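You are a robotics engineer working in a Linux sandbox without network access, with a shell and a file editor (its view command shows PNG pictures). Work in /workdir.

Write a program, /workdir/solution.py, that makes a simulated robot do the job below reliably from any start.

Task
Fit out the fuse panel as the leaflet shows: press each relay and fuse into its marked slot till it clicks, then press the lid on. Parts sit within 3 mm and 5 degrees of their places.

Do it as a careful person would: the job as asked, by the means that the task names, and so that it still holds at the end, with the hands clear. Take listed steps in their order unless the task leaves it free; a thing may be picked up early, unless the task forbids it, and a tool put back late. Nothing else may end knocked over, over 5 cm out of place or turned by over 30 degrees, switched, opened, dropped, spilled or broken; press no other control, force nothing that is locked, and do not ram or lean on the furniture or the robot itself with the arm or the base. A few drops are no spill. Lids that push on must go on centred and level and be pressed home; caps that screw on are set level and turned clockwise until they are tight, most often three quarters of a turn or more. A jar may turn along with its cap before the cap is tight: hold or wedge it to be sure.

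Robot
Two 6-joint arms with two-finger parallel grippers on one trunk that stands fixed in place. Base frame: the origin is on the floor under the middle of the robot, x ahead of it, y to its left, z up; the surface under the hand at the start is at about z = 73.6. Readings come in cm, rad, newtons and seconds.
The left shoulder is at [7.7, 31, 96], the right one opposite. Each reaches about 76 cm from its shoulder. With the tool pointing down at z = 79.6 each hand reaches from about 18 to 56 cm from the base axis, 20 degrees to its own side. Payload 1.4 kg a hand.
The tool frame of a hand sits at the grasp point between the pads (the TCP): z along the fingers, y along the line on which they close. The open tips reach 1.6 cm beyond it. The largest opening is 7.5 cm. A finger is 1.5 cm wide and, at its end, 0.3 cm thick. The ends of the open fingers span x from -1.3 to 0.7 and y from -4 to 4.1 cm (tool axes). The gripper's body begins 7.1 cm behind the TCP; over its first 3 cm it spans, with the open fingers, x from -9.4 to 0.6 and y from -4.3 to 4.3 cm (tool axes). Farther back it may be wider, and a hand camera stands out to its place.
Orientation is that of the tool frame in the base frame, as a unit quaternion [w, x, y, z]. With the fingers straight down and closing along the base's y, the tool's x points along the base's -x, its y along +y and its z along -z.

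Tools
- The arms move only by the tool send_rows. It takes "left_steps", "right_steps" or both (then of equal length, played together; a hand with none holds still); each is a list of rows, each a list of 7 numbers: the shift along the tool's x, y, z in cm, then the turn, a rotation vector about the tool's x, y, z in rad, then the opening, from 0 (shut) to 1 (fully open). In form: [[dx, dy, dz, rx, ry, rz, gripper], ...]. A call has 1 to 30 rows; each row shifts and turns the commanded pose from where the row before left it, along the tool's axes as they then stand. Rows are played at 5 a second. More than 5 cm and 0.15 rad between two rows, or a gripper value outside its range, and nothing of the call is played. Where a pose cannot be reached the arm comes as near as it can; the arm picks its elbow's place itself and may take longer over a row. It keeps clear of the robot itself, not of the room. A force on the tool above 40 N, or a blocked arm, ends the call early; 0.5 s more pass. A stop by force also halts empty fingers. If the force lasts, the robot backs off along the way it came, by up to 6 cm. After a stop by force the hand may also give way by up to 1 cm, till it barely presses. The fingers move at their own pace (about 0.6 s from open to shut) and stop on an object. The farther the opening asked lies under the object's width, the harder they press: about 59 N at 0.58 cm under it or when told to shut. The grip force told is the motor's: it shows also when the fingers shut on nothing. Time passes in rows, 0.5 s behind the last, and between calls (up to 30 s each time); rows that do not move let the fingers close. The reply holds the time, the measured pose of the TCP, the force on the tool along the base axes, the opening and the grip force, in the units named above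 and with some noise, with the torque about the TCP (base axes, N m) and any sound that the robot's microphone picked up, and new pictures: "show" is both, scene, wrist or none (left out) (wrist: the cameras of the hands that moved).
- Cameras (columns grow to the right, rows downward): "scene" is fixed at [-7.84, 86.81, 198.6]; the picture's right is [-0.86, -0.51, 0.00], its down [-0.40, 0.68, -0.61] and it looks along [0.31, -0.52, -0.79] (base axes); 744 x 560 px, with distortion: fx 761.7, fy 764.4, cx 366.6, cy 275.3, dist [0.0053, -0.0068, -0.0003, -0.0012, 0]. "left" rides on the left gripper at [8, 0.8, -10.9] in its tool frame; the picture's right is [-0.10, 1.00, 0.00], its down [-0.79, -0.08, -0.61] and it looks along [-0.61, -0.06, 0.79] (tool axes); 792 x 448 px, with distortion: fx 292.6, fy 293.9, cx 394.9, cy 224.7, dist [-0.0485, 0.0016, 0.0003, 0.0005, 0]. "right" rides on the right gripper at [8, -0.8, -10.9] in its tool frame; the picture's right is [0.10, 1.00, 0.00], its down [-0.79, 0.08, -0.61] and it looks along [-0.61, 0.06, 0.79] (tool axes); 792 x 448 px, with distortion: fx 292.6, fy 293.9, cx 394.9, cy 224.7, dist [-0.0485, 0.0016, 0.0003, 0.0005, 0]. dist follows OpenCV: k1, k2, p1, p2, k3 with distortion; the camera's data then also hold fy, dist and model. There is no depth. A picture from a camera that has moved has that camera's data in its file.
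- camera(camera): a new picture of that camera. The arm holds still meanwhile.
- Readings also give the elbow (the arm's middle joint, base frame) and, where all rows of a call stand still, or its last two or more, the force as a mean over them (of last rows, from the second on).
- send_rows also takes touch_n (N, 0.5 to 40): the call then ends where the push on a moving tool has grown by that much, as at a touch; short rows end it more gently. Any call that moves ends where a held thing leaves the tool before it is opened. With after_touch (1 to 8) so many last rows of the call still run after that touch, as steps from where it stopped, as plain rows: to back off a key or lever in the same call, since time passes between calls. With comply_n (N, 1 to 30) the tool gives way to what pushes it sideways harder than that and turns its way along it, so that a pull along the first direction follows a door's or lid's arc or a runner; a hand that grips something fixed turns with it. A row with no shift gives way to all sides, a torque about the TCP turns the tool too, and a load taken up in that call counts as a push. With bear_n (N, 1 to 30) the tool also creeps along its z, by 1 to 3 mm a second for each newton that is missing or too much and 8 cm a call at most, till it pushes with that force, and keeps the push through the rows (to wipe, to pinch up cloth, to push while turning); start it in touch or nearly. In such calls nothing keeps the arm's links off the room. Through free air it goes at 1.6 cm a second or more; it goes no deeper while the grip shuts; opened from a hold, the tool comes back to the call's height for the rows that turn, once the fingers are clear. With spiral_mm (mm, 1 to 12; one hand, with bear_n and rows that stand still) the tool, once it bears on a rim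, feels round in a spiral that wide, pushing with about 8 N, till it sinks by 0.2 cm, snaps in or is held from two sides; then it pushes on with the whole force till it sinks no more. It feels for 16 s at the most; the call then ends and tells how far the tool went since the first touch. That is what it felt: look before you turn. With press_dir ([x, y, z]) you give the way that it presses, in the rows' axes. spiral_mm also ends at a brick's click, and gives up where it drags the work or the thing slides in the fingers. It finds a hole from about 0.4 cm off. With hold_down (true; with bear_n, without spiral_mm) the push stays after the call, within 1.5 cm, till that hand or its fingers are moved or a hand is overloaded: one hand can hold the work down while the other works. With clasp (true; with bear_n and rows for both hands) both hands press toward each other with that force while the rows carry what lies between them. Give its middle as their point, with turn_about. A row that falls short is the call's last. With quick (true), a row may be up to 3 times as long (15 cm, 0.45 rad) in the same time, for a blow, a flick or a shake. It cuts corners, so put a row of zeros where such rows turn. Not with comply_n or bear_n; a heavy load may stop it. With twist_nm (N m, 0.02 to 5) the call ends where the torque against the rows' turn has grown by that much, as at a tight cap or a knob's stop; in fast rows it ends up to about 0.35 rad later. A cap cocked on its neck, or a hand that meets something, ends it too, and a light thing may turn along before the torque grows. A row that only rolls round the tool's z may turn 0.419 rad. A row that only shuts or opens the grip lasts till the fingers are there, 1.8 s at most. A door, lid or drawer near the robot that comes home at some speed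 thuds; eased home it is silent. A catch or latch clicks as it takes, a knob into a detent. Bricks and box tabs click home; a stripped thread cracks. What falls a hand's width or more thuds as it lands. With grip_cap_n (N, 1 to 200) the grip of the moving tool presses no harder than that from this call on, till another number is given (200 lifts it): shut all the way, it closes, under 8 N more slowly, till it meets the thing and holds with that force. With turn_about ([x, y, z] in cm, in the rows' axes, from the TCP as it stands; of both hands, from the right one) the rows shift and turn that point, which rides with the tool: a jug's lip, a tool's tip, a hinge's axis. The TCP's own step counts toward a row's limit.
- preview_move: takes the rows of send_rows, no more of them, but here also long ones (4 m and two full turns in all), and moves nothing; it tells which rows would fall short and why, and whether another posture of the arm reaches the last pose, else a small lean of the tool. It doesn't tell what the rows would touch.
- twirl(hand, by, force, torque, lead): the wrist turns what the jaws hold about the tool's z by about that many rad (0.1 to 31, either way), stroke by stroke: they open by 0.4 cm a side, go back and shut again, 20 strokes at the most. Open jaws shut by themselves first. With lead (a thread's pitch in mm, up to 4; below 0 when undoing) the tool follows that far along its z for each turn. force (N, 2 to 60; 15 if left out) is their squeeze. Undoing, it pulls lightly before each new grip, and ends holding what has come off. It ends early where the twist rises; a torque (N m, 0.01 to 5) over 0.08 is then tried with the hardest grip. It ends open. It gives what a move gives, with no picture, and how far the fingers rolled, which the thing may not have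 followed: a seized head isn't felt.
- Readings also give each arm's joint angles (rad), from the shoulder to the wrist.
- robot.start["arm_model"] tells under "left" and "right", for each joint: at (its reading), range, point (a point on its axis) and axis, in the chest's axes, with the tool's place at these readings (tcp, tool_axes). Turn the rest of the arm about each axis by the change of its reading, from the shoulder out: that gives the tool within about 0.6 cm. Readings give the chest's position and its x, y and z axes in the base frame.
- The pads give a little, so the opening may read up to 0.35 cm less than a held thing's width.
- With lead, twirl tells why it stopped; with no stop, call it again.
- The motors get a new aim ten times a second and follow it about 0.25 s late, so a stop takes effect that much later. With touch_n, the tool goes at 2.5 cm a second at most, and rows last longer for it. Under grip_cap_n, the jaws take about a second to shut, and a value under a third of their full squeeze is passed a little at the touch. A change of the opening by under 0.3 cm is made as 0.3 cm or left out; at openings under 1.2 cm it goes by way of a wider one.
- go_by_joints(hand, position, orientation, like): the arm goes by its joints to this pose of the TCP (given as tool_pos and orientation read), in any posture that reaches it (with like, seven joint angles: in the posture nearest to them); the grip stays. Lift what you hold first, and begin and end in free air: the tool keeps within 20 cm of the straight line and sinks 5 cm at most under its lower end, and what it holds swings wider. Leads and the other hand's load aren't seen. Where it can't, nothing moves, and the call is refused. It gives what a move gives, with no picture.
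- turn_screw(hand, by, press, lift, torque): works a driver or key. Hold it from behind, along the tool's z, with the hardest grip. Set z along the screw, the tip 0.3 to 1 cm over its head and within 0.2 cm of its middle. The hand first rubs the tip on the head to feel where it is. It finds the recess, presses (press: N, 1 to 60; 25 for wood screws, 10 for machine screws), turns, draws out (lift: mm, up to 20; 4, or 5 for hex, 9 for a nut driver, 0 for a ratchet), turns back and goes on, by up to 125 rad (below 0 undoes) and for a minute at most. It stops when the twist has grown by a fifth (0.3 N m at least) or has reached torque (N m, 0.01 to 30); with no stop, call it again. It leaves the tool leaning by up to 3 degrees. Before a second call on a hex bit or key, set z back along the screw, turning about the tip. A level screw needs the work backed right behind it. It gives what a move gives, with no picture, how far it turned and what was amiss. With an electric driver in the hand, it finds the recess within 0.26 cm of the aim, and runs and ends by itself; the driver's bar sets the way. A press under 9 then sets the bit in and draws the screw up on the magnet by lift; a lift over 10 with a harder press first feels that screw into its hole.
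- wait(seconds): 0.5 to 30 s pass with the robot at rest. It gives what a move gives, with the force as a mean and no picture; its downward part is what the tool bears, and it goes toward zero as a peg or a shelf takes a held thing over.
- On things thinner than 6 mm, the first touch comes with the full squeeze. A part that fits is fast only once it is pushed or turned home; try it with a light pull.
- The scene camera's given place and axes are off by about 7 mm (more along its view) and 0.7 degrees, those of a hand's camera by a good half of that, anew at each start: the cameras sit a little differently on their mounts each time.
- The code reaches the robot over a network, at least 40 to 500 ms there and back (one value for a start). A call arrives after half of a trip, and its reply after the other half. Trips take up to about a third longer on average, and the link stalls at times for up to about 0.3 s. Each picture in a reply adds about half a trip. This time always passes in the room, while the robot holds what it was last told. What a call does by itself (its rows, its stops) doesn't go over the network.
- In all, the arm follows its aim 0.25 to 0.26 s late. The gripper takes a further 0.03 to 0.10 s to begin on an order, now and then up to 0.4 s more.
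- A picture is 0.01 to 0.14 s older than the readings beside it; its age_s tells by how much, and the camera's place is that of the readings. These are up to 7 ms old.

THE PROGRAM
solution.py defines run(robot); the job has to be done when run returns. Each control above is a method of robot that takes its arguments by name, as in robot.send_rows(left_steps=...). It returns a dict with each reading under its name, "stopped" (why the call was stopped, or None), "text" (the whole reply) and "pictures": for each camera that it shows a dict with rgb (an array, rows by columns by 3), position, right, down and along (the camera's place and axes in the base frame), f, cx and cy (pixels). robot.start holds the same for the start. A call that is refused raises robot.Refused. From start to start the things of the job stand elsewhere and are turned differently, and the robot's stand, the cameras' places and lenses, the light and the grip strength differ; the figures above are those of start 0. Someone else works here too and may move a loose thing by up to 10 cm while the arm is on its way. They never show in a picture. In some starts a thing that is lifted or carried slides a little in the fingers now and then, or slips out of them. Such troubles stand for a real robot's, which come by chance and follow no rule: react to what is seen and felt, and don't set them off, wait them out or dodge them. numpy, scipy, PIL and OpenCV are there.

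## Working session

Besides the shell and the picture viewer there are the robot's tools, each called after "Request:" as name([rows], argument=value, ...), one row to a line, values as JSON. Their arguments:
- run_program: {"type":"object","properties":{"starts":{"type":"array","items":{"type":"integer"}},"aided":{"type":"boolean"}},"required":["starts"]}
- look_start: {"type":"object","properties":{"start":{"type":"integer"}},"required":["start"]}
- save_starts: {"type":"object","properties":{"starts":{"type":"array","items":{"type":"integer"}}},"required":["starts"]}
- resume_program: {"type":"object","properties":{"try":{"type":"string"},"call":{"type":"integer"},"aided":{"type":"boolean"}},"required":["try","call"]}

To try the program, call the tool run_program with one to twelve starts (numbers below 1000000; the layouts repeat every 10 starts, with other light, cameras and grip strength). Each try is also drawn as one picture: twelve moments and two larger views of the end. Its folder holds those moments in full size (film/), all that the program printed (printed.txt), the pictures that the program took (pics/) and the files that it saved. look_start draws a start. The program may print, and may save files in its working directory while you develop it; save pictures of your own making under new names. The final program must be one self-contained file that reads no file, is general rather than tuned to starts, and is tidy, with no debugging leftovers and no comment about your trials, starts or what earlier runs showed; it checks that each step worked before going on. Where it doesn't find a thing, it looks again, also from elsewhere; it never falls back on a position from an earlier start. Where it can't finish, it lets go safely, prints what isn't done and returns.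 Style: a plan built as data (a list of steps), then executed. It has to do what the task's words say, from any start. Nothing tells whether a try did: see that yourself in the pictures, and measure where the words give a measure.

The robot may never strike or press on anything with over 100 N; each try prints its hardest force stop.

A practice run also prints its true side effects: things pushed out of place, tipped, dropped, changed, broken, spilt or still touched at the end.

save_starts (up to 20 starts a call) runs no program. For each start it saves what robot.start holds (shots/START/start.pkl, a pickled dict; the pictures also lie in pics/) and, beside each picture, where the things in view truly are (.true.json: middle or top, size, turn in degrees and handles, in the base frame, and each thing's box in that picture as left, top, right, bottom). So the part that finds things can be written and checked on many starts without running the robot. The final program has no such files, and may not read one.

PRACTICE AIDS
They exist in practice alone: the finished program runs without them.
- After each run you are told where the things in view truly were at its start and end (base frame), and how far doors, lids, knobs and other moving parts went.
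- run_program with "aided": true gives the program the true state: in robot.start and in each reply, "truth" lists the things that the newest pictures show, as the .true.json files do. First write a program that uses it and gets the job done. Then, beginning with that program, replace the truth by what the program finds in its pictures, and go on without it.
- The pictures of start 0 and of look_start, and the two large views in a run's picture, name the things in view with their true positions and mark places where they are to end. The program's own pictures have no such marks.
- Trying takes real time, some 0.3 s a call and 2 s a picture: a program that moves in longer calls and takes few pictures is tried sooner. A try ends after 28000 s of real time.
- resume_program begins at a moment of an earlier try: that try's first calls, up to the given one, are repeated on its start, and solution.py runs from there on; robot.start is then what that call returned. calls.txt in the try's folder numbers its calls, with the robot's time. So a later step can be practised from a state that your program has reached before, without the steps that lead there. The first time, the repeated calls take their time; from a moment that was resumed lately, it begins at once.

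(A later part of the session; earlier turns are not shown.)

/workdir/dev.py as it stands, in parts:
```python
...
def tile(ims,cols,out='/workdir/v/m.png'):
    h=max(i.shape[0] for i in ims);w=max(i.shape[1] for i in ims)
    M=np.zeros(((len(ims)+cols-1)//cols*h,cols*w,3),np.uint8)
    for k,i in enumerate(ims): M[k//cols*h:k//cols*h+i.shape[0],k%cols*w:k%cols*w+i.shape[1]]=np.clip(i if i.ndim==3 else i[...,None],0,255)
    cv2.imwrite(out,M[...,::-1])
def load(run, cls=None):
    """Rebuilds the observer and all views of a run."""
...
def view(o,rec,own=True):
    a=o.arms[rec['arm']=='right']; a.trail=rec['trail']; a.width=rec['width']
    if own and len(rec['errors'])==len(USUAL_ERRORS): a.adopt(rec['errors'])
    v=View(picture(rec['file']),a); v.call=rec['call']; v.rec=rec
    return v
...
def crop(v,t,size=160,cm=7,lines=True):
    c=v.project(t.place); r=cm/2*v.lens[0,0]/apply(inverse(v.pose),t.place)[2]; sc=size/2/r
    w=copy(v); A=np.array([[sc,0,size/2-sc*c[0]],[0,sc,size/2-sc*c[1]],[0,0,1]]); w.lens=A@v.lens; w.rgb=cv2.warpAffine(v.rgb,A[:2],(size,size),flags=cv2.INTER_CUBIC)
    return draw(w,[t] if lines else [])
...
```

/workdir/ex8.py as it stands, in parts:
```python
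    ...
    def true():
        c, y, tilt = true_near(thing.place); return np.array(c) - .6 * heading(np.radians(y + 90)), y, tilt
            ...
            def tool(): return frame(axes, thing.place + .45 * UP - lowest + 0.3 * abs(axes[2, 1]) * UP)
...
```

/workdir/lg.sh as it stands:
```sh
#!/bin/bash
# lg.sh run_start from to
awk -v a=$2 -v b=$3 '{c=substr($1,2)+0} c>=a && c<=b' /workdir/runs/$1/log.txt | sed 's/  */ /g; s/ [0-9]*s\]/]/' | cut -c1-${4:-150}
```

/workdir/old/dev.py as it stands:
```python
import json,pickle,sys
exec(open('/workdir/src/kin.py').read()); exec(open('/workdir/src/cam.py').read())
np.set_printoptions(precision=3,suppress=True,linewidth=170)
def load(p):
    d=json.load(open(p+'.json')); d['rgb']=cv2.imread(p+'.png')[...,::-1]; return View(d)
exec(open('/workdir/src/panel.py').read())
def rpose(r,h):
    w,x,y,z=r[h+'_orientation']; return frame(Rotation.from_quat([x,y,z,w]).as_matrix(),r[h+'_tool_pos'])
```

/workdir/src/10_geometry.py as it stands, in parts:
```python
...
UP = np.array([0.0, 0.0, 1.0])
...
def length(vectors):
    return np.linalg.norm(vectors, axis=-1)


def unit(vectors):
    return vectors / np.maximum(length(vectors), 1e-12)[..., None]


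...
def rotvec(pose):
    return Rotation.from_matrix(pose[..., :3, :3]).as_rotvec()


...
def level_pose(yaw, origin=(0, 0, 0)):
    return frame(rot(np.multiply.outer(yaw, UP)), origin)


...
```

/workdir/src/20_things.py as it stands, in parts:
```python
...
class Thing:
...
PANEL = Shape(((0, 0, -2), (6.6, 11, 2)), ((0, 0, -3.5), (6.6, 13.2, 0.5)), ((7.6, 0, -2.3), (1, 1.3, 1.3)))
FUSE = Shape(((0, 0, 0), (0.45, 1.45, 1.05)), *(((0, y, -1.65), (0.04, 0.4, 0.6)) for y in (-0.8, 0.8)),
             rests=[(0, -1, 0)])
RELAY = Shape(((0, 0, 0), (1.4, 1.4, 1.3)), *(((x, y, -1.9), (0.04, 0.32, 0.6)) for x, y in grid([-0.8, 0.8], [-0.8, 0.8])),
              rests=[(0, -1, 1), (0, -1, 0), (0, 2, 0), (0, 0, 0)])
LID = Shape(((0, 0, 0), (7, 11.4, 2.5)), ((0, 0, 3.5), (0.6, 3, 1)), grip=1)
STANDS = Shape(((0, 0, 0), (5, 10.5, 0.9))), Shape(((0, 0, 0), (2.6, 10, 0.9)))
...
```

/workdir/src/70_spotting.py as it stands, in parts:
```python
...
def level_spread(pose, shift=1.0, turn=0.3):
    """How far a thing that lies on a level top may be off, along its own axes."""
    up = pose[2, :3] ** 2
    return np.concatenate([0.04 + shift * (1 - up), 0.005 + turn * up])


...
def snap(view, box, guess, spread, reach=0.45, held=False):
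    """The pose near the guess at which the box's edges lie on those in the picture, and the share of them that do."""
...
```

```bash
cd /workdir && cat > /tmp/a.py <<'E'
from dev import *
F=[f for f in pickle.load(open('/tmp/F.pkl','rb')) if f['i']==2 and f['lean']==f['lean2']]; O={}; X=[]; ims=[]
for f in F:
    o=O.setdefault(f['run'],None) or load(f['run']); O[f['run']]=o
    V=[view(o,r) for r in o.d['views'] if r['call']>f['c0']][:3] if 0 else [view(o,r) for r in [r for r in o.d['views'] if r['call']>f['c0']][:3]]
    H=f['hold'].copy(); H[:3,3]+=f['toR'].T@(f['e']*[1,1,0]); true=V[2].tool@H; u=unit(np.cross(V[2].tool[:3,1],UP)); row=[-f['e'][0]]
    p=true.copy(); p[2,3]=f['p'][2,3]; p[:3,:3]=level_pose(rotvec(p)[2])[:3,:3]
    for sz in (0,.15):
        for v,reach,h in zip(V,(.8,.45,.3),(0,0,1)):
            sp=level_spread(p); sp[:3]+=sz*p[2,:3]**2
            P,sh=snap(v,RELAY.grip,p,sp,reach,h); row.append((P-true)[:3,3]@u)
    X.append(row); print(f['run'][9:],f['c0'],f['lean'],np.array(row),f['e'][2].round(2))
    if abs(f['e'][0])>.28: 
        for v in V: v.rgb=(255*(v.rgb/255)**.6).astype(np.uint8)
        ims+=[crop(v,Thing('',RELAY,V[2].tool@f['hold']),200,6) for v in V]
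X=np.array(X); print(X.mean(0),X.std(0)); tile(ims[:12],6)
E
python3 - < /tmp/a.py
```

```text
11 111 53 [ 0.27 -0.04  0.26 -0.24  0.43  0.23 -0.3 ] -0.04
11 149 43 [0.28 0.16 0.27 0.37 0.22 0.31 0.04] -0.1
11 180 34 [0.17 0.08 0.07 0.22 0.13 0.19 0.19] -0.18
14 176 34 [ 0.29 -0.07 -0.08  0.36  0.02  0.22  0.13] 0.0
14 230 43 [ 0.31  0.07 -0.    0.52  0.27  0.41  0.15] 0.05
18 157 53 [-0.05 -0.13  0.12 -0.3   0.25  0.11 -0.39] -0.21
18 204 34 [ 0.19 -0.03  0.04  0.14  0.15  0.2   0.2 ] -0.06
2 266 53 [ 0.24  0.19  0.25 -0.12  0.15  0.18 -0.19] -0.11
2 322 43 [ 0.03 -0.09 -0.14  0.24  0.1   0.15  0.  ] -0.16
20 92 43 [-0.07 -0.23 -0.05  0.04 -0.02 -0.1   0.05] -0.15
20 130 43 [ 0.02 -0.14 -0.02  0.45  0.11 -0.29  0.16] -0.19
20 170 34 [-0.02 -0.02 -0.    0.04  0.07  0.02  0.04] -0.09
20 208 34 [ 0.05 -0.11 -0.03  0.21  0.05  0.18  0.21] -0.17
20 254 43 [ 0.14 -0.07  0.21  0.22  0.23  0.3   0.29] -0.0
43 208 53 [ 0.09 -0.08  0.02 -0.4   0.27  0.06 -0.35] -0.19
43 237 53 [-0.04 -0.03  0.01 -0.17  0.06 -0.11 -0.29] -0.17
43 284 43 [0.4  0.05 0.3  0.55 0.19 0.25 0.21] -0.16
43 329 43 [ 0.    0.06 -0.17  0.44  0.15  0.12 -0.14] -0.11
5 127 53 [-0.22 -0.1  -0.11 -0.39  0.24  0.08 -0.32] -0.01
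5 175 43 [-0.05 -0.06 -0.05 -0.1   0.19  0.09 -0.08] -0.01
5 216 43 [ 0.04  0.07  0.02 -0.08  0.27  0.22 -0.02] -0.1
5 255 34 [-0.08 -0.18 -0.26 -0.12 -0.06  0.26  0.06] -0.1
57 126 53 [ 0.4   0.14  0.37  1.03  0.38  0.23 -0.22] -0.16
6 138 43 [-0.02 -0.12 -0.03 -0.02  0.15  0.41 -0.08] -0.14
6 176 34 [0.15 0.02 0.02 0.08 0.12 0.13 0.17] -0.04
[ 0.1  -0.03  0.04  0.12  0.17  0.15 -0.02] [0.16 0.11 0.15 0.33 0.11 0.15 0.2 ]
```

View /workdir/v/m.png

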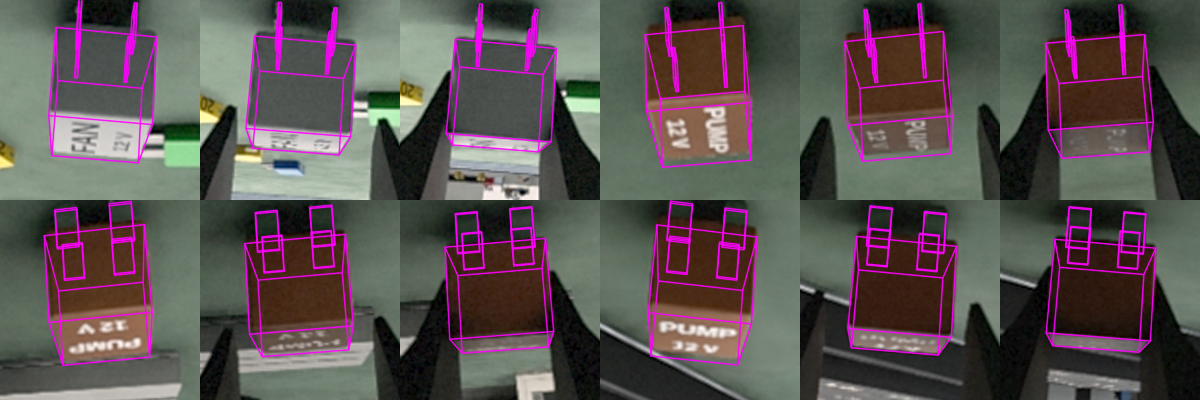

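```bash
cd /workdir && cat > /tmp/a.py <<'E'
from dev import *
S=[PANEL,FUSE,RELAY,LID,*STANDS]
R=pickle.load(open('/tmp/R.pkl','rb'))
o=load('019_start57'); ims=[]
recs=[r for r in o.d['views'] if r['call']>474][:3]
for r in recs:
    v=view(o,r); k,i,p,_=min(recs[2]['things'],key=lambda t:length(t[2][:3,3]-[66.7,50,75]))
    for sz in (0,.1,.3):
        sp=level_spread(p); sp[:3]+=sz*p[2,:3]**2; P,sh=snap(v,FUSE.grip,p,sp,.8); print(r['call'],sz,P[:3,3],sh)
    v.rgb=(255*(v.rgb/255)**.7).astype(np.uint8); ims.append(crop(v,Thing('',FUSE,p),260,8))
ims.append(ims[-1]*0)
o=load('019_start2')
for c in (173,214):
    recs=[r for r in o.d['views'] if r['call']>c][:4]
    for r in recs[2:]:
        v=view(o,r); v.rgb=(255*(v.rgb/255)**.6).astype(np.uint8); ims.append(crop(v,Thing('',RELAY,v.tool@recs[3]['hold']),260,8))
tile(ims,4)
E
python3 - < /tmp/a.py; ./lg.sh 019_start2 173 200 | grep -v "bear [^8]"; ./lg.sh 019_start2 214 240 | grep -v "bear [^8]"
```

```text
475 0 [66.49 49.83 75.36] 0.4166666666666667
475 0.1 [66.47 49.84 75.38] 0.4166666666666667
475 0.3 [65.89 50.01 75.69] 0.3472222222222222
476 0 [66.18 49.93 75.36] 0.4166666666666667
476 0.1 [66.12 49.95 75.38] 0.3888888888888889
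476 0.3 [66.04 49.97 75.4 ] 0.3472222222222222
481 0 [65.85 49.81 75.36] 0.3333333333333333
481 0.1 [65.85 49.81 75.36] 0.3333333333333333
481 0.3 [65.88 49.81 75.32] 0.3888888888888889
[173] MOVE fit FAN left 1.9 lean -37 53 X [ 37.89 -12.05 75.82] [56.34 8.47 79.72] rest 0
[179] settled [-0.07 -0.04 0.07 -0.06 0.13 0.21]
[181] picked 2.73 [-0. -0.1 -0.08 0.14 0.1 0.01]
[182] seat [ 0.69 0.31 0.33 0.05 0.29 -0.31]
[184] settled [ 0.13 -0.11 0.25 0.3 -0.06 0.05]
[185] rub [0.04 0.09] ([55.0, 10.6, 80.2], 92.0, 1)
[186] bear 8 0.99 [ 0.11 -0.03 0.7 -0.16 -0.38 0.14] [-8.8, -1.3, 9.3] ([55.0, 10.6, 80.2], 92.0, 1)
[190] settled [ 0.28 -0.1 0.11 0.09 -0.11 -0.4 ]
[191] rub [ 0.14 -0.21] ([54.9, 10.9, 80.2], 92.0, 1)
[192] bear 8 1.05 [ 0.01 -0.04 0.76 -0.46 -0.19 0.32] [3.4, 0.5, 9.7] ([54.9, 10.9, 80.2], 92.0, 1)
[195] settled [ 0.08 -0.03 -0. 0.11 -0.37 -0.18]
[196] rub [-0.34 -0.27] ([55.3, 10.8, 80.0], 92.0, 2)
[197] bear 8 0.50 [ 0.09 -0.08 0.22 -1.52 0.2 0.13] [4.7, -1.1, 7.5] ([55.3, 10.9, 79.6], 92.0, 2)
[199] !! None ['heard: snap']
[214] MOVE fit FAN left 2.6 lean -37 53 X [ 37.64 -12.01 75.82] [56.25 4.07 79.72] rest 0
[220] settled [-0.01 0.05 -0.04 -0. -0.16 0.14]
[222] picked 2.73 [ 0. 0.03 -0.05 -0.16 0.08 0.01]
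[223] seat [0. 0. 0. 0. 0. 0.]
[225] settled [ 0.15 -0.07 -0. 0.15 0.18 -0.22]
[226] rub [-0.38 0.12] ([56.3, 6.6, 80.2], 92.0, 1)
[227] bear 8 1.43 [ 0.05 -0.24 1.12 -0.55 -0.12 0.48] [-10.4, 1.9, 11.6] ([56.4, 6.6, 80.2], 92.0, 0)
[229] settled [ 0.17 -0.09 0.09 0.15 -0.12 -0.07]
[230] rub [-0.1 0.04] ([56.1, 6.7, 80.2], 92.0, 0)
[231] bear 8 1.38 [ 0.01 -0.16 1.07 -0.28 -0.22 0.67] [2.7, 0.7, 11.0] ([56.1, 6.7, 80.2], 93.0, 0)
[233] settled [ 0.14 -0.04 0.08 -0.09 -0.06 0.05]
[234] rub [ 0.37 -0.07] ([55.5, 6.5, 79.9], 92.0, 1)
[235] bear 8 0.71 [ 0.03 -0.08 0.4 -0.36 0.09 0.15] [6.9, -0.8, 9.2] ([55.5, 6.5, 79.5], 92.0, 0)
[237] !! None ['heard: snap']
```

View /workdir/v/m.png

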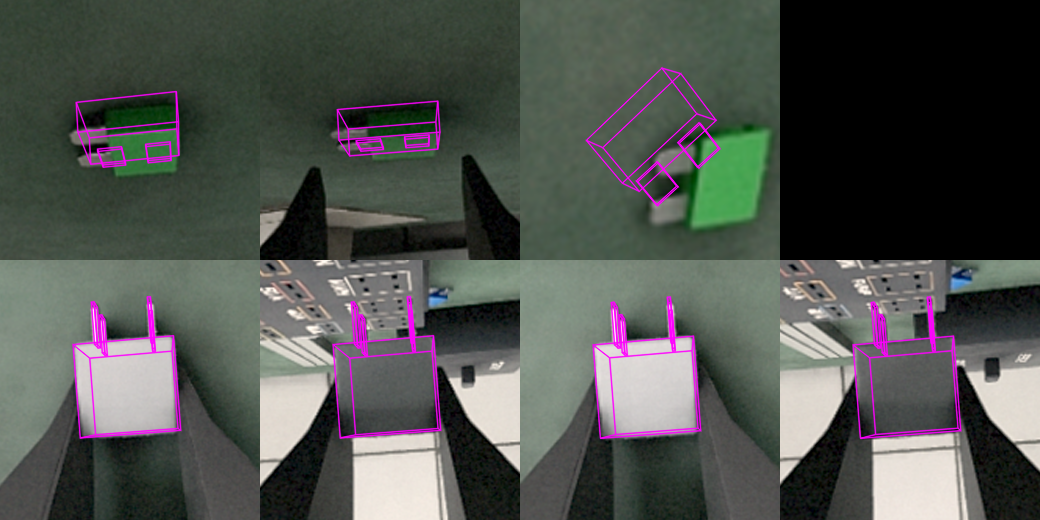

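```bash
cd /workdir && wc -l src/* && cat src/10_geometry.py src/20_things.py src/30_arm.py
```

```text
   111 src/10_geometry.py
    64 src/20_things.py
   267 src/30_arm.py
    74 src/40_views.py
   153 src/50_panel.py
   124 src/60_bench.py
   156 src/70_spotting.py
    85 src/80_moving.py
   181 src/82_looking.py
   120 src/84_finding.py
   192 src/86_planning.py
    95 src/90_handling.py
    79 src/94_fitting.py
   131 src/99_run.py
   115 src/zz_dev.py
  1947 total
"""Fits out the fuse panel: the relays, the two rows of fuses, then the lid.

Lengths are in cm, angles in rad, forces in N. A pose is a 4 x 4 matrix in the base frame.
"""
import re
from copy import copy
from dataclasses import dataclass
from itertools import product

import cv2
import numpy as np
from scipy.optimize import least_squares
from scipy.spatial.transform import Rotation

# ---------------------------------------------------------------- geometry

UP = np.array([0.0, 0.0, 1.0])
CORNERS = np.array(list(product((-1.0, 1.0), repeat=3)))


class Setback(Exception):
    """A step did not work out; looking again and planning anew may help."""


def length(vectors):
    return np.linalg.norm(vectors, axis=-1)


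def unit(vectors):
    return vectors / np.maximum(length(vectors), 1e-12)[..., None]


def rot(vectors):
    vectors = np.array(vectors, float)
    return Rotation.from_rotvec(vectors.reshape(-1, 3)).as_matrix().reshape(*vectors.shape, 3)


def rotvec(pose):
    return Rotation.from_matrix(pose[..., :3, :3]).as_rotvec()


def frame(axes=np.eye(3), origin=(0, 0, 0)):
    pose = np.zeros((*np.broadcast_shapes(np.shape(axes)[:-2], np.shape(origin)[:-1]), 4, 4))
    pose[..., :3, :3], pose[..., :3, 3], pose[..., 3, 3] = axes, origin, 1
    return pose


def inverse(pose):
    back = np.swapaxes(pose[..., :3, :3], -1, -2)
    return frame(back, -(back @ pose[..., :3, 3:])[..., 0])


def apply(pose, points):
    points = np.asarray(points, float)
    origin = pose[..., :3, 3] if points.ndim == 1 else pose[..., None, :3, 3]
    return points @ np.swapaxes(pose[..., :3, :3], -1, -2) + origin


def shifted(pose, shift):
    return frame(pose[..., :3, :3], pose[..., :3, 3] + shift)


def raised(pose, height):
    return shifted(pose, np.multiply.outer(height, UP))


def nudge(pose, step):
    """The pose after a shift and a turn along its own axes."""
    return pose @ frame(rot(step[..., 3:]), step[..., :3])


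def difference(pose, other):
    """The step that nudges the pose onto the other."""
    between = inverse(pose) @ other
    return np.concatenate([between[..., :3, 3], rotvec(between)], axis=-1)


def heading(angle):
    return np.stack([np.cos(angle), np.sin(angle), np.zeros_like(angle)], axis=-1)


def level_pose(yaw, origin=(0, 0, 0)):
    return frame(rot(np.multiply.outer(yaw, UP)), origin)


def tool_axes(yaw, lean):
    """Fingers down, camera on the side opposite to yaw; lean swings the tips toward yaw."""
    ahead, lean = heading(yaw), np.asarray(lean)[..., None]
    z = np.sin(lean) * ahead - np.cos(lean) * UP
    y = np.broadcast_to(np.cross(UP, ahead), z.shape)
    return np.stack([np.cross(y, z), y, z], axis=-1)


def grid(*axes):
    return np.stack(np.meshgrid(*axes, indexing="ij"), axis=-1).reshape(-1, len(axes)).astype(float)


def blur(image, sigma):
    return cv2.GaussianBlur(np.asarray(image, np.float32), (0, 0), sigma)


def fill_hull(image, pixels, value):
    hull = cv2.convexHull(np.round(np.clip(pixels, -5000, 5000) * 16).astype(np.int32).reshape(-1, 2))
    cv2.fillConvexPoly(image, hull, value, shift=4)
    return image


def sample(image, pixels):
    flat = np.asarray(pixels, np.float32).reshape(-1, pixels.shape[-2], 2)
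    values = cv2.remap(image, flat, None, cv2.INTER_LINEAR)
    return values.reshape(*pixels.shape[:-1], *image.shape[2:])
# ---------------------------------------------------------------- the things of the job


class Shape:
    """A thing made of boxes (centre, half size). The first is its body; z is up once it is fitted.

    Its rests are the poses in which it can lie on a level top, given as quarter turns about x, y and z.
    Its grip is the box by which it is held.
    """

    def __init__(self, *boxes, rests=((0, 0, 0),), grip=0):
        self.boxes = np.array(boxes, float)
        self.body, self.grip, self.half = self.boxes[0], self.boxes[grip], self.boxes[0, 1]
        self.corners = self.boxes[:, :1] + CORNERS * self.boxes[:, 1:]
        self.points = np.vstack([centre + grid(*(np.linspace(-h, h, 2 + int(h / 1.5)) for h in half))
                                 for centre, half in self.boxes])
        turned = frame(Rotation.from_euler("XYZ", np.array(rests) * np.pi / 2).as_matrix())
        self.rests = raised(turned, -apply(turned, self.points)[..., 2].min(axis=-1))


@dataclass(eq=False)
class Thing:
    kind: str
    shape: Shape
    pose: np.ndarray
    fitted: bool = False
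    clicked: bool = False
    lost: bool = False
    vouched: bool = False
    doubts: int = 0

    @property
    def place(self):
        return self.pose[:3, 3]

    @property
    def rest(self):
        return np.argmax(self.shape.rests[:, 2, :3] @ self.pose[2, :3])


PITCH = 4.4
PANEL_HALF = np.array([6.6, 11.0])
PANEL_HEIGHT = 4.0
SEAT_DEPTH = 1.2
PANEL = Shape(((0, 0, -2), (6.6, 11, 2)), ((0, 0, -3.5), (6.6, 13.2, 0.5)), ((7.6, 0, -2.3), (1, 1.3, 1.3)))
FUSE = Shape(((0, 0, 0), (0.45, 1.45, 1.05)), *(((0, y, -1.65), (0.04, 0.4, 0.6)) for y in (-0.8, 0.8)),
             rests=[(0, -1, 0)])
RELAY = Shape(((0, 0, 0), (1.4, 1.4, 1.3)), *(((x, y, -1.9), (0.04, 0.32, 0.6)) for x, y in grid([-0.8, 0.8], [-0.8, 0.8])),
              rests=[(0, -1, 1), (0, -1, 0), (0, 2, 0), (0, 0, 0)])
LID = Shape(((0, 0, 0), (7, 11.4, 2.5)), ((0, 0, 3.5), (0.6, 3, 1)), grip=1)
STANDS = Shape(((0, 0, 0), (5, 10.5, 0.9))), Shape(((0, 0, 0), (2.6, 10, 0.9)))
COLOURS = {
    "FAN": (150, 150, 150), "MAIN": (225, 225, 220), "PUMP": (150, 90, 55),
    "20 A": (235, 215, 50), "30 A": (65, 185, 75), "40 A": (240, 140, 45),
    "50 A": (205, 50, 40), "60 A": (50, 110, 205),
}
LEAFLET = [["FAN", "FAN", "MAIN", "PUMP", "PUMP"],
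           ["60 A", "40 A", "50 A", "40 A", "60 A"],
           ["20 A", "30 A", "30 A", "50 A", "20 A"]]


def slot_centre(row, column):
    """Panel axes: x to the relay row, y to the left, z up from its top."""
    return np.array([(1 - row) * PITCH, (2 - column) * PITCH, 0.0])
# ---------------------------------------------------------------- the arms

FULL_OPENING = 7.5
FINGERTIP = np.array([0, 0, 1.6])
JOINT_GAINS = np.array([80.0, 80, 80, 10, 10, 10])
JOINT_SLACK = np.array([3, 8, 6, 6, 4, 6]) * 1e-3
JOINT_FLEX = np.array([0.7, 0.7, 0.7, 4, 3, 3]) * 1e-3
JOINT_PLAY = 0.0022
# An arm's errors, in sixes: joint offsets, camera mount, joint flex, joint play, shoulder mount.
USUAL_ERRORS = np.array([*[0] * 12, *JOINT_FLEX, *JOINT_PLAY * np.array([1, 0, 0, 1, 1, 0.5]), 0, 0, 0, 0, -0.017, 0])
ERROR_SPREAD = np.append(np.repeat([0.035, 0.4, 0.006, 0.001, 0.002, 0.001], [6, 3, 3, 3, 3, 6]),
                         [0.1, 0.2, 0.1, 0.004, 0.008, 0.001])


class Kinematics:
    """Joints: swing, shoulder, elbow, pitch, bend, roll."""

    def __init__(self, model, chest):
        self.used = [i for i, axis in enumerate(model["axis"]) if length(axis) > 0.5]
        points = apply(chest, np.array(model["point"])[self.used])
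        axes = unit(np.array(model["axis"])[self.used] @ chest[:3, :3].T)
        self.home = chest @ frame(rot(rotvec(np.transpose(model["tool_axes"]))), model["tcp"])
        self.base = np.append(points[0, :2], points[1, 2])
        wrist = points[5] + axes[5] * ((points[4] - points[5]) @ axes[5])
        self.root = frame(origin=self.base)
        self.links = length(np.diff([self.base, *points[1:4], wrist], axis=0))
        self.wrist = apply(inverse(self.home), wrist)
        self.rest = self.solve(self.home)
        self.signs = np.sign((self.chain(self.rest)[2] * axes).sum(axis=1))
        self.at = np.array(model["at"])
        self.low, self.high = np.sort([self.from_readings(end) for end in np.transpose(model["range"])], axis=0)
        self.low[2] = 0.15

    def from_readings(self, readings):
        return self.rest + (readings - self.at)[self.used] * self.signs

    def solve(self, pose):
        offset, upper, fore, neck = self.links
        pose = inverse(self.root) @ pose
        wrist = apply(pose, self.wrist)
        swing = np.arctan2(wrist[..., 1], wrist[..., 0])
        c, s = np.cos(swing)[..., None], np.sin(swing)[..., None]
        out, side = c * pose[..., 0, :3] + s * pose[..., 1, :3], c * pose[..., 1, :3] - s * pose[..., 0, :3]
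        pitch = np.arctan2(out[..., 2], pose[..., 2, 2]) % (2 * np.pi)
        ahead = length(wrist[..., :2]) - offset - neck * np.sin(pitch)
        above = wrist[..., 2] - neck * np.cos(pitch)
        span = np.hypot(ahead, above)
        elbow = np.arccos(np.clip((span ** 2 - upper ** 2 - fore ** 2) / (2 * upper * fore), -1, 1))
        shoulder = np.arctan2(ahead, above) - np.arctan2(fore * np.sin(elbow), upper + fore * np.cos(elbow))
        bend, roll = np.arcsin(np.clip(side[..., 2], -1, 1)), np.arctan2(side[..., 0], side[..., 1])
        return np.stack([swing, shoulder, elbow, pitch - shoulder - elbow, bend, roll], -1)

    def chain(self, joints):
        """The tool pose, and a point on each joint's axis with that axis."""
        up, base = self.root[:3, 2], self.root[:3, 3]
        out, side = (heading(joints[..., 0] + turn) @ self.root[:3, :3].T for turn in (0, np.pi / 2))
        points = [base + 0 * out, base + self.links[0] * out]
        for link in (1, 2, 3):
            pitch = joints[..., 1:link + 1].sum(axis=-1, keepdims=True)
            along = np.sin(pitch) * out + np.cos(pitch) * up
            points.append(points[-1] + self.links[link] * along)
        bend, roll = joints[..., 4:5], joints[..., 5:6]
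        x = np.cross(side, along)
        y, z = np.cos(bend) * side - np.sin(bend) * along, np.cos(bend) * along + np.sin(bend) * side
        axes = np.stack([np.cos(roll) * x + np.sin(roll) * y, np.cos(roll) * y - np.sin(roll) * x, z], -1)
        return (frame(axes, points[-1] - axes @ self.wrist), np.stack(points + points[-1:], -2),
                np.stack([up + 0 * out, side, side, side, -x, z], -2))

    def forward(self, joints):
        return self.chain(joints)[0]

    def margin(self, joints):
        stretch = 0.6 * (joints[..., 2] ** 2 - self.low[2] ** 2)
        return np.minimum(np.minimum(joints - self.low, self.high - joints).min(axis=-1), stretch)

    def within(self, joints, margin):
        return np.clip(joints, self.low + margin, self.high - margin)

    def jacobian(self, joints, point=(0, 0, 0)):
        tool, points, axes = self.chain(joints)
        return np.cross(axes, apply(tool, point) - points).T

    def gravity(self, joints):
        """The rough torque of the arm's weight about each joint."""
        tool, points, axes = self.chain(joints)
        middles = (points[..., 1:, :] + points[..., :-1, :]) / 2
        centres = np.concatenate([middles, apply(tool, [[-4.6, 0, -9]])], axis=-2)
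        weights = np.triu(np.ones(6)) * [0, 0.118, 0.098, 0.044, 0.039, 0.059]
        levers = weights @ centres - weights.sum(axis=1)[:, None] * points
        return (np.cross(UP, levers) * axes).sum(axis=-1)


def finger_outline(opening, side):
    inner = np.array([[0.7, 0, 1.6], [-0.8, 0, 1.6], [0.6, 0, -6.5], [-9.4, 0, -5.3]])
    outer = inner + np.outer([0.3, 0.3, 2.6, 0.6], [0, 1, 0])
    return (np.vstack([inner, outer]) + [0, opening / 2, 0]) * [1, side, 1]


def hand_balls(opening):
    """Balls (x, y, z, radius) that fill the hand; those far from the tips include some room to spare."""
    finger = np.array([[0.45, 0.1, 1.35, 0.2], [-0.55, 0.1, 1.35, 0.2], [0.4, 0.25, 0, 0.3], [-2, 0.2, 0, 0.25],
                       [0.2, 0.5, -1.8, 0.55], [-2, 0.5, -1.8, 0.5], [-4.2, 0.45, -1.9, 0.45],
                       [-0.1, 1, -4, 1], [-3.4, 0.9, -4, 0.95], [-6.3, 0.8, -4.1, 0.85],
                       [-0.4, 1.6, -6.4, 1.6], [-4.4, 1.3, -6.2, 1.3], [-8.4, 1, -6.1, 1.1]])
    finger[:, 1] += opening / 2
    body = [[x, y, -8.5, 1.9] for x in (-7.6, -4.4, -1.2) for y in (-3, 0, 3)]
    return np.vstack([finger, finger * [1, -1, 1, 1], body,
                      [[-4.4, 0, -12.5, 3.6], [4, 0, -11.5, 1.5], [8.6, 0, -11.7, 2.3]]])


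class Arm:
    """Moves one arm by its joints, and knows how its readings differ from the truth."""

    def __init__(self, robot, name, chest):
        start = robot.start
        self.robot, self.name = robot, name
        self.nominal = Kinematics(start["arm_model"][name], chest)
        self.nominal_mount = inverse(self.nominal.home) @ camera_pose(start["pictures"][name])
        self.adopt(USUAL_ERRORS)
        self.joints = self.command = self.nominal.rest
        self.trail, self.clicked, self.adrift = np.zeros(6), False, False
        self.take(start)
        self.opening = min(self.width, FULL_OPENING)
        self.load = self.hold = self.imprint = None

    def adopt(self, errors):
        self.errors = errors
        self.mount = nudge(self.nominal_mount, errors[6:12])
        self.kin = copy(self.nominal)
        self.kin.root = nudge(self.nominal.root, errors[24:])
        self.kin.low, self.kin.high = self.nominal.low + errors[:6], self.nominal.high + errors[:6]
        self.kin.low[2] = max(self.kin.low[2], self.nominal.low[2])

    def take(self, reply):
        joints = self.nominal.from_readings(reply[f"{self.name}_joint angles"])
        miss = reply[f"{self.name}_tool_pos"] - self.nominal.forward(joints)[:3, 3]
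        joints = joints + np.linalg.pinv(self.nominal.jacobian(joints)) @ miss
        self.trail = np.clip(self.trail + (joints - self.joints) / JOINT_PLAY, -1, 1)
        self.joints, self.reply = joints, reply
        self.width = reply[f"{self.name}_width"]
        for sound in re.findall("snap|pop", " ".join(re.findall("heard.*", reply.get("text", "")))):
            self.clicked = sound == "snap"

    def misreading(self, joints, trail, errors):
        """What offsets, flex and play add to the joints' readings."""
        weight = self.nominal.gravity(joints + errors[:6])
        pulled = np.tanh(weight / 0.1)
        return errors[:6] + errors[12:18] * weight + errors[18:24] * (pulled - (1 - np.abs(pulled)) * trail)

    def camera(self, joints, trail, errors):
        footing = nudge(self.nominal.root, errors[24:]) @ inverse(self.nominal.root)
        tool = footing @ self.nominal.forward(joints + self.misreading(joints, trail, errors))
        return tool @ nudge(self.nominal_mount, errors[6:12])

    @property
    def posture(self):
        return self.joints + self.misreading(self.joints, self.trail, self.errors)

    @property
    def pose(self):
        return self.kin.forward(self.posture)

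    def reading_at(self, posture):
        return posture - self.misreading(posture - self.errors[:6], self.trail, self.errors)

    def balls(self, postures, opening):
        """The centres and radii of balls that fill the hand and the arm."""
        tool, points, axes = self.kin.chain(postures)
        hand = hand_balls(opening)
        shares = np.array([[0.5, 0.5, 0, 0], [0.25, 0.75, 0, 0], [0, 1, 0, 0], [0, 0.7, 0.3, 0],
                           [0, 0.35, 0.65, 0], [0, 0, 1, 0], [0, 0, 0, 1]])
        motor = points[..., 4:5, :] + 5.5 * axes[..., 4:5, :]
        centres = np.concatenate([apply(tool, hand[:, :3]), motor, shares @ points[..., 1:5, :]], axis=-2)
        return centres, np.append(hand[:, 3], [3.8, 4, 4, 5, 5, 4.5, 4.5, 4])

    def play(self, commands, **options):
        """Sends joint commands as rows, splitting those that are too long."""
        way = np.vstack([self.command, self.nominal.within(commands, 0.01)])
        poses = self.nominal.forward(way)
        splits = 1 + (length(difference(poses[:-1], poses[1:]).reshape(-1, 2, 3)) / [4.5, 0.14]).max(axis=1).astype(int)
        commands = np.vstack([np.linspace(a, b, n + 1)[1:] for a, b, n in zip(way, way[1:], splits)])
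        for first in range(0, len(commands), 30):
            batch = commands[first:first + 30]
            poses = self.nominal.forward(np.vstack([self.command, batch]))
            rows = [[*step.round(6).tolist(), self.opening / FULL_OPENING] for step in difference(poses[:-1], poses[1:])]
            last = first + 30 >= len(commands)
            self.take(self.robot.send_rows(**{f"{self.name}_steps": rows}, **(options if last else {})))
            self.command = batch[-1]
            text, stopped = self.reply["text"], self.reply["stopped"]
            if stopped or "out of reach" in text:
                self.anchor()
                raise Setback(f"the {self.name} arm stopped: {stopped or 'out of reach'}")

    def anchor(self):
        """After a stop, rows count from a pose that is not told. This makes them count from the present one."""
        self.command = self.joints
        pose = self.nominal.forward(self.command)
        quaternion = np.roll(Rotation.from_matrix(pose[:3, :3]).as_quat(), 1)
        try:
            self.take(self.robot.go_by_joints(hand=self.name, position=pose[:3, 3].tolist(), orientation=quaternion.tolist(),
                                              like=list(self.reply[f"{self.name}_joint angles"])))
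            self.adrift = False
        except self.robot.Refused:
            self.adrift = True

    def follow(self, commands, speed=1.0, still=0, **options):
        """Runs through the commands, easing in and out."""
        corners = np.array([self.command, *commands])
        way = np.vstack([np.linspace(a, b, 8, endpoint=False) for a, b in zip(corners, corners[1:])] + [corners[-1]])
        poses = self.nominal.forward(way)
        steps = difference(poses[:-1], poses[1:])
        rows = np.max([length(steps[:, :3]) / 3.8, length(steps[:, 3:]) / 0.135,
                       np.abs(np.diff(way, axis=0)).max(axis=1) / 0.16], axis=0) / speed
        done = np.append(0, np.cumsum(rows + 1e-9))
        count = int(np.ceil(done[-1] + min(2.6, 3.2 * np.sqrt(done[-1]))))
        pace = np.minimum(np.minimum(np.arange(count) + 1, np.arange(count)[::-1] + 0.3), 3)
        marks = np.cumsum(pace) / pace.sum() * done[-1]
        timed = np.transpose([np.interp(marks, done, joint) for joint in way.T])
        self.play([*timed, *[corners[-1]] * still], **options)

    def aim(self, pose):
        return self.reading_at(self.kin.solve(pose))

    def slide(self, pose, speed=0.5, **options):
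        """Goes straight to a near pose, leading each joint by its slack."""
        here = self.pose
        commands = self.aim(nudge(here, np.outer(np.linspace(0.25, 1, 4), difference(here, pose))))
        way = np.clip((commands[-1] - self.joints) / 0.002, -1, 1)
        resting = np.clip(self.command - self.joints, -0.6 * JOINT_SLACK, 0.6 * JOINT_SLACK)
        self.follow(commands + JOINT_SLACK * way + (1 - np.abs(way)) * resting, speed, **options)

    def strain(self, posture, force, point):
        """The torques that a push at a point of the tool takes, and how far the readings run ahead under them."""
        torque, weight = self.kin.jacobian(posture, point).T @ force / 100, self.nominal.gravity(posture)
        return torque, JOINT_FLEX * torque + JOINT_PLAY * (np.tanh(weight / 0.1) - np.tanh((weight - torque) / 0.1))

    def pushing(self, pose, force, point=FINGERTIP):
        """The command under which the soft joints, at that pose, push with that force."""
        posture = self.kin.solve(pose)
        torque, ahead = self.strain(posture, force, point)
        return self.reading_at(posture) + ahead + torque / JOINT_GAINS

    def pose_under(self, force, point=FINGERTIP):
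        return self.kin.forward(self.posture - self.strain(self.posture, force, point)[1])

    def ramp(self, *legs, **options):
        """Goes evenly through (command, rows) legs."""
        commands = [self.command]
        for command, rows in legs:
            commands += list(np.linspace(commands[-1], command, rows + 1)[1:])
        self.play(commands[1:], **options)

    def stroke(self, poses, force, point=FINGERTIP):
        """Bears on something with that force and moves along the poses, one to a row."""
        postures = self.kin.solve(poses)
        leads = JOINT_SLACK * np.clip(np.diff(postures, axis=0, prepend=postures[:1]) / 0.0015, -1, 1)
        commands = np.array([self.pushing(pose, force, point) for pose in poses])
        self.ramp((commands[0], 3), *((command, 1) for command in (commands + leads)[1:]), (commands[-1], 2))

    def set_opening(self, opening, **options):
        self.opening = float(min(opening, FULL_OPENING))
        self.play([self.command], **options)

    def look(self):
        if self.name not in self.reply["pictures"]:
            self.play([self.command], show="wrist")
        return View(self.reply["pictures"][self.name], self)
```

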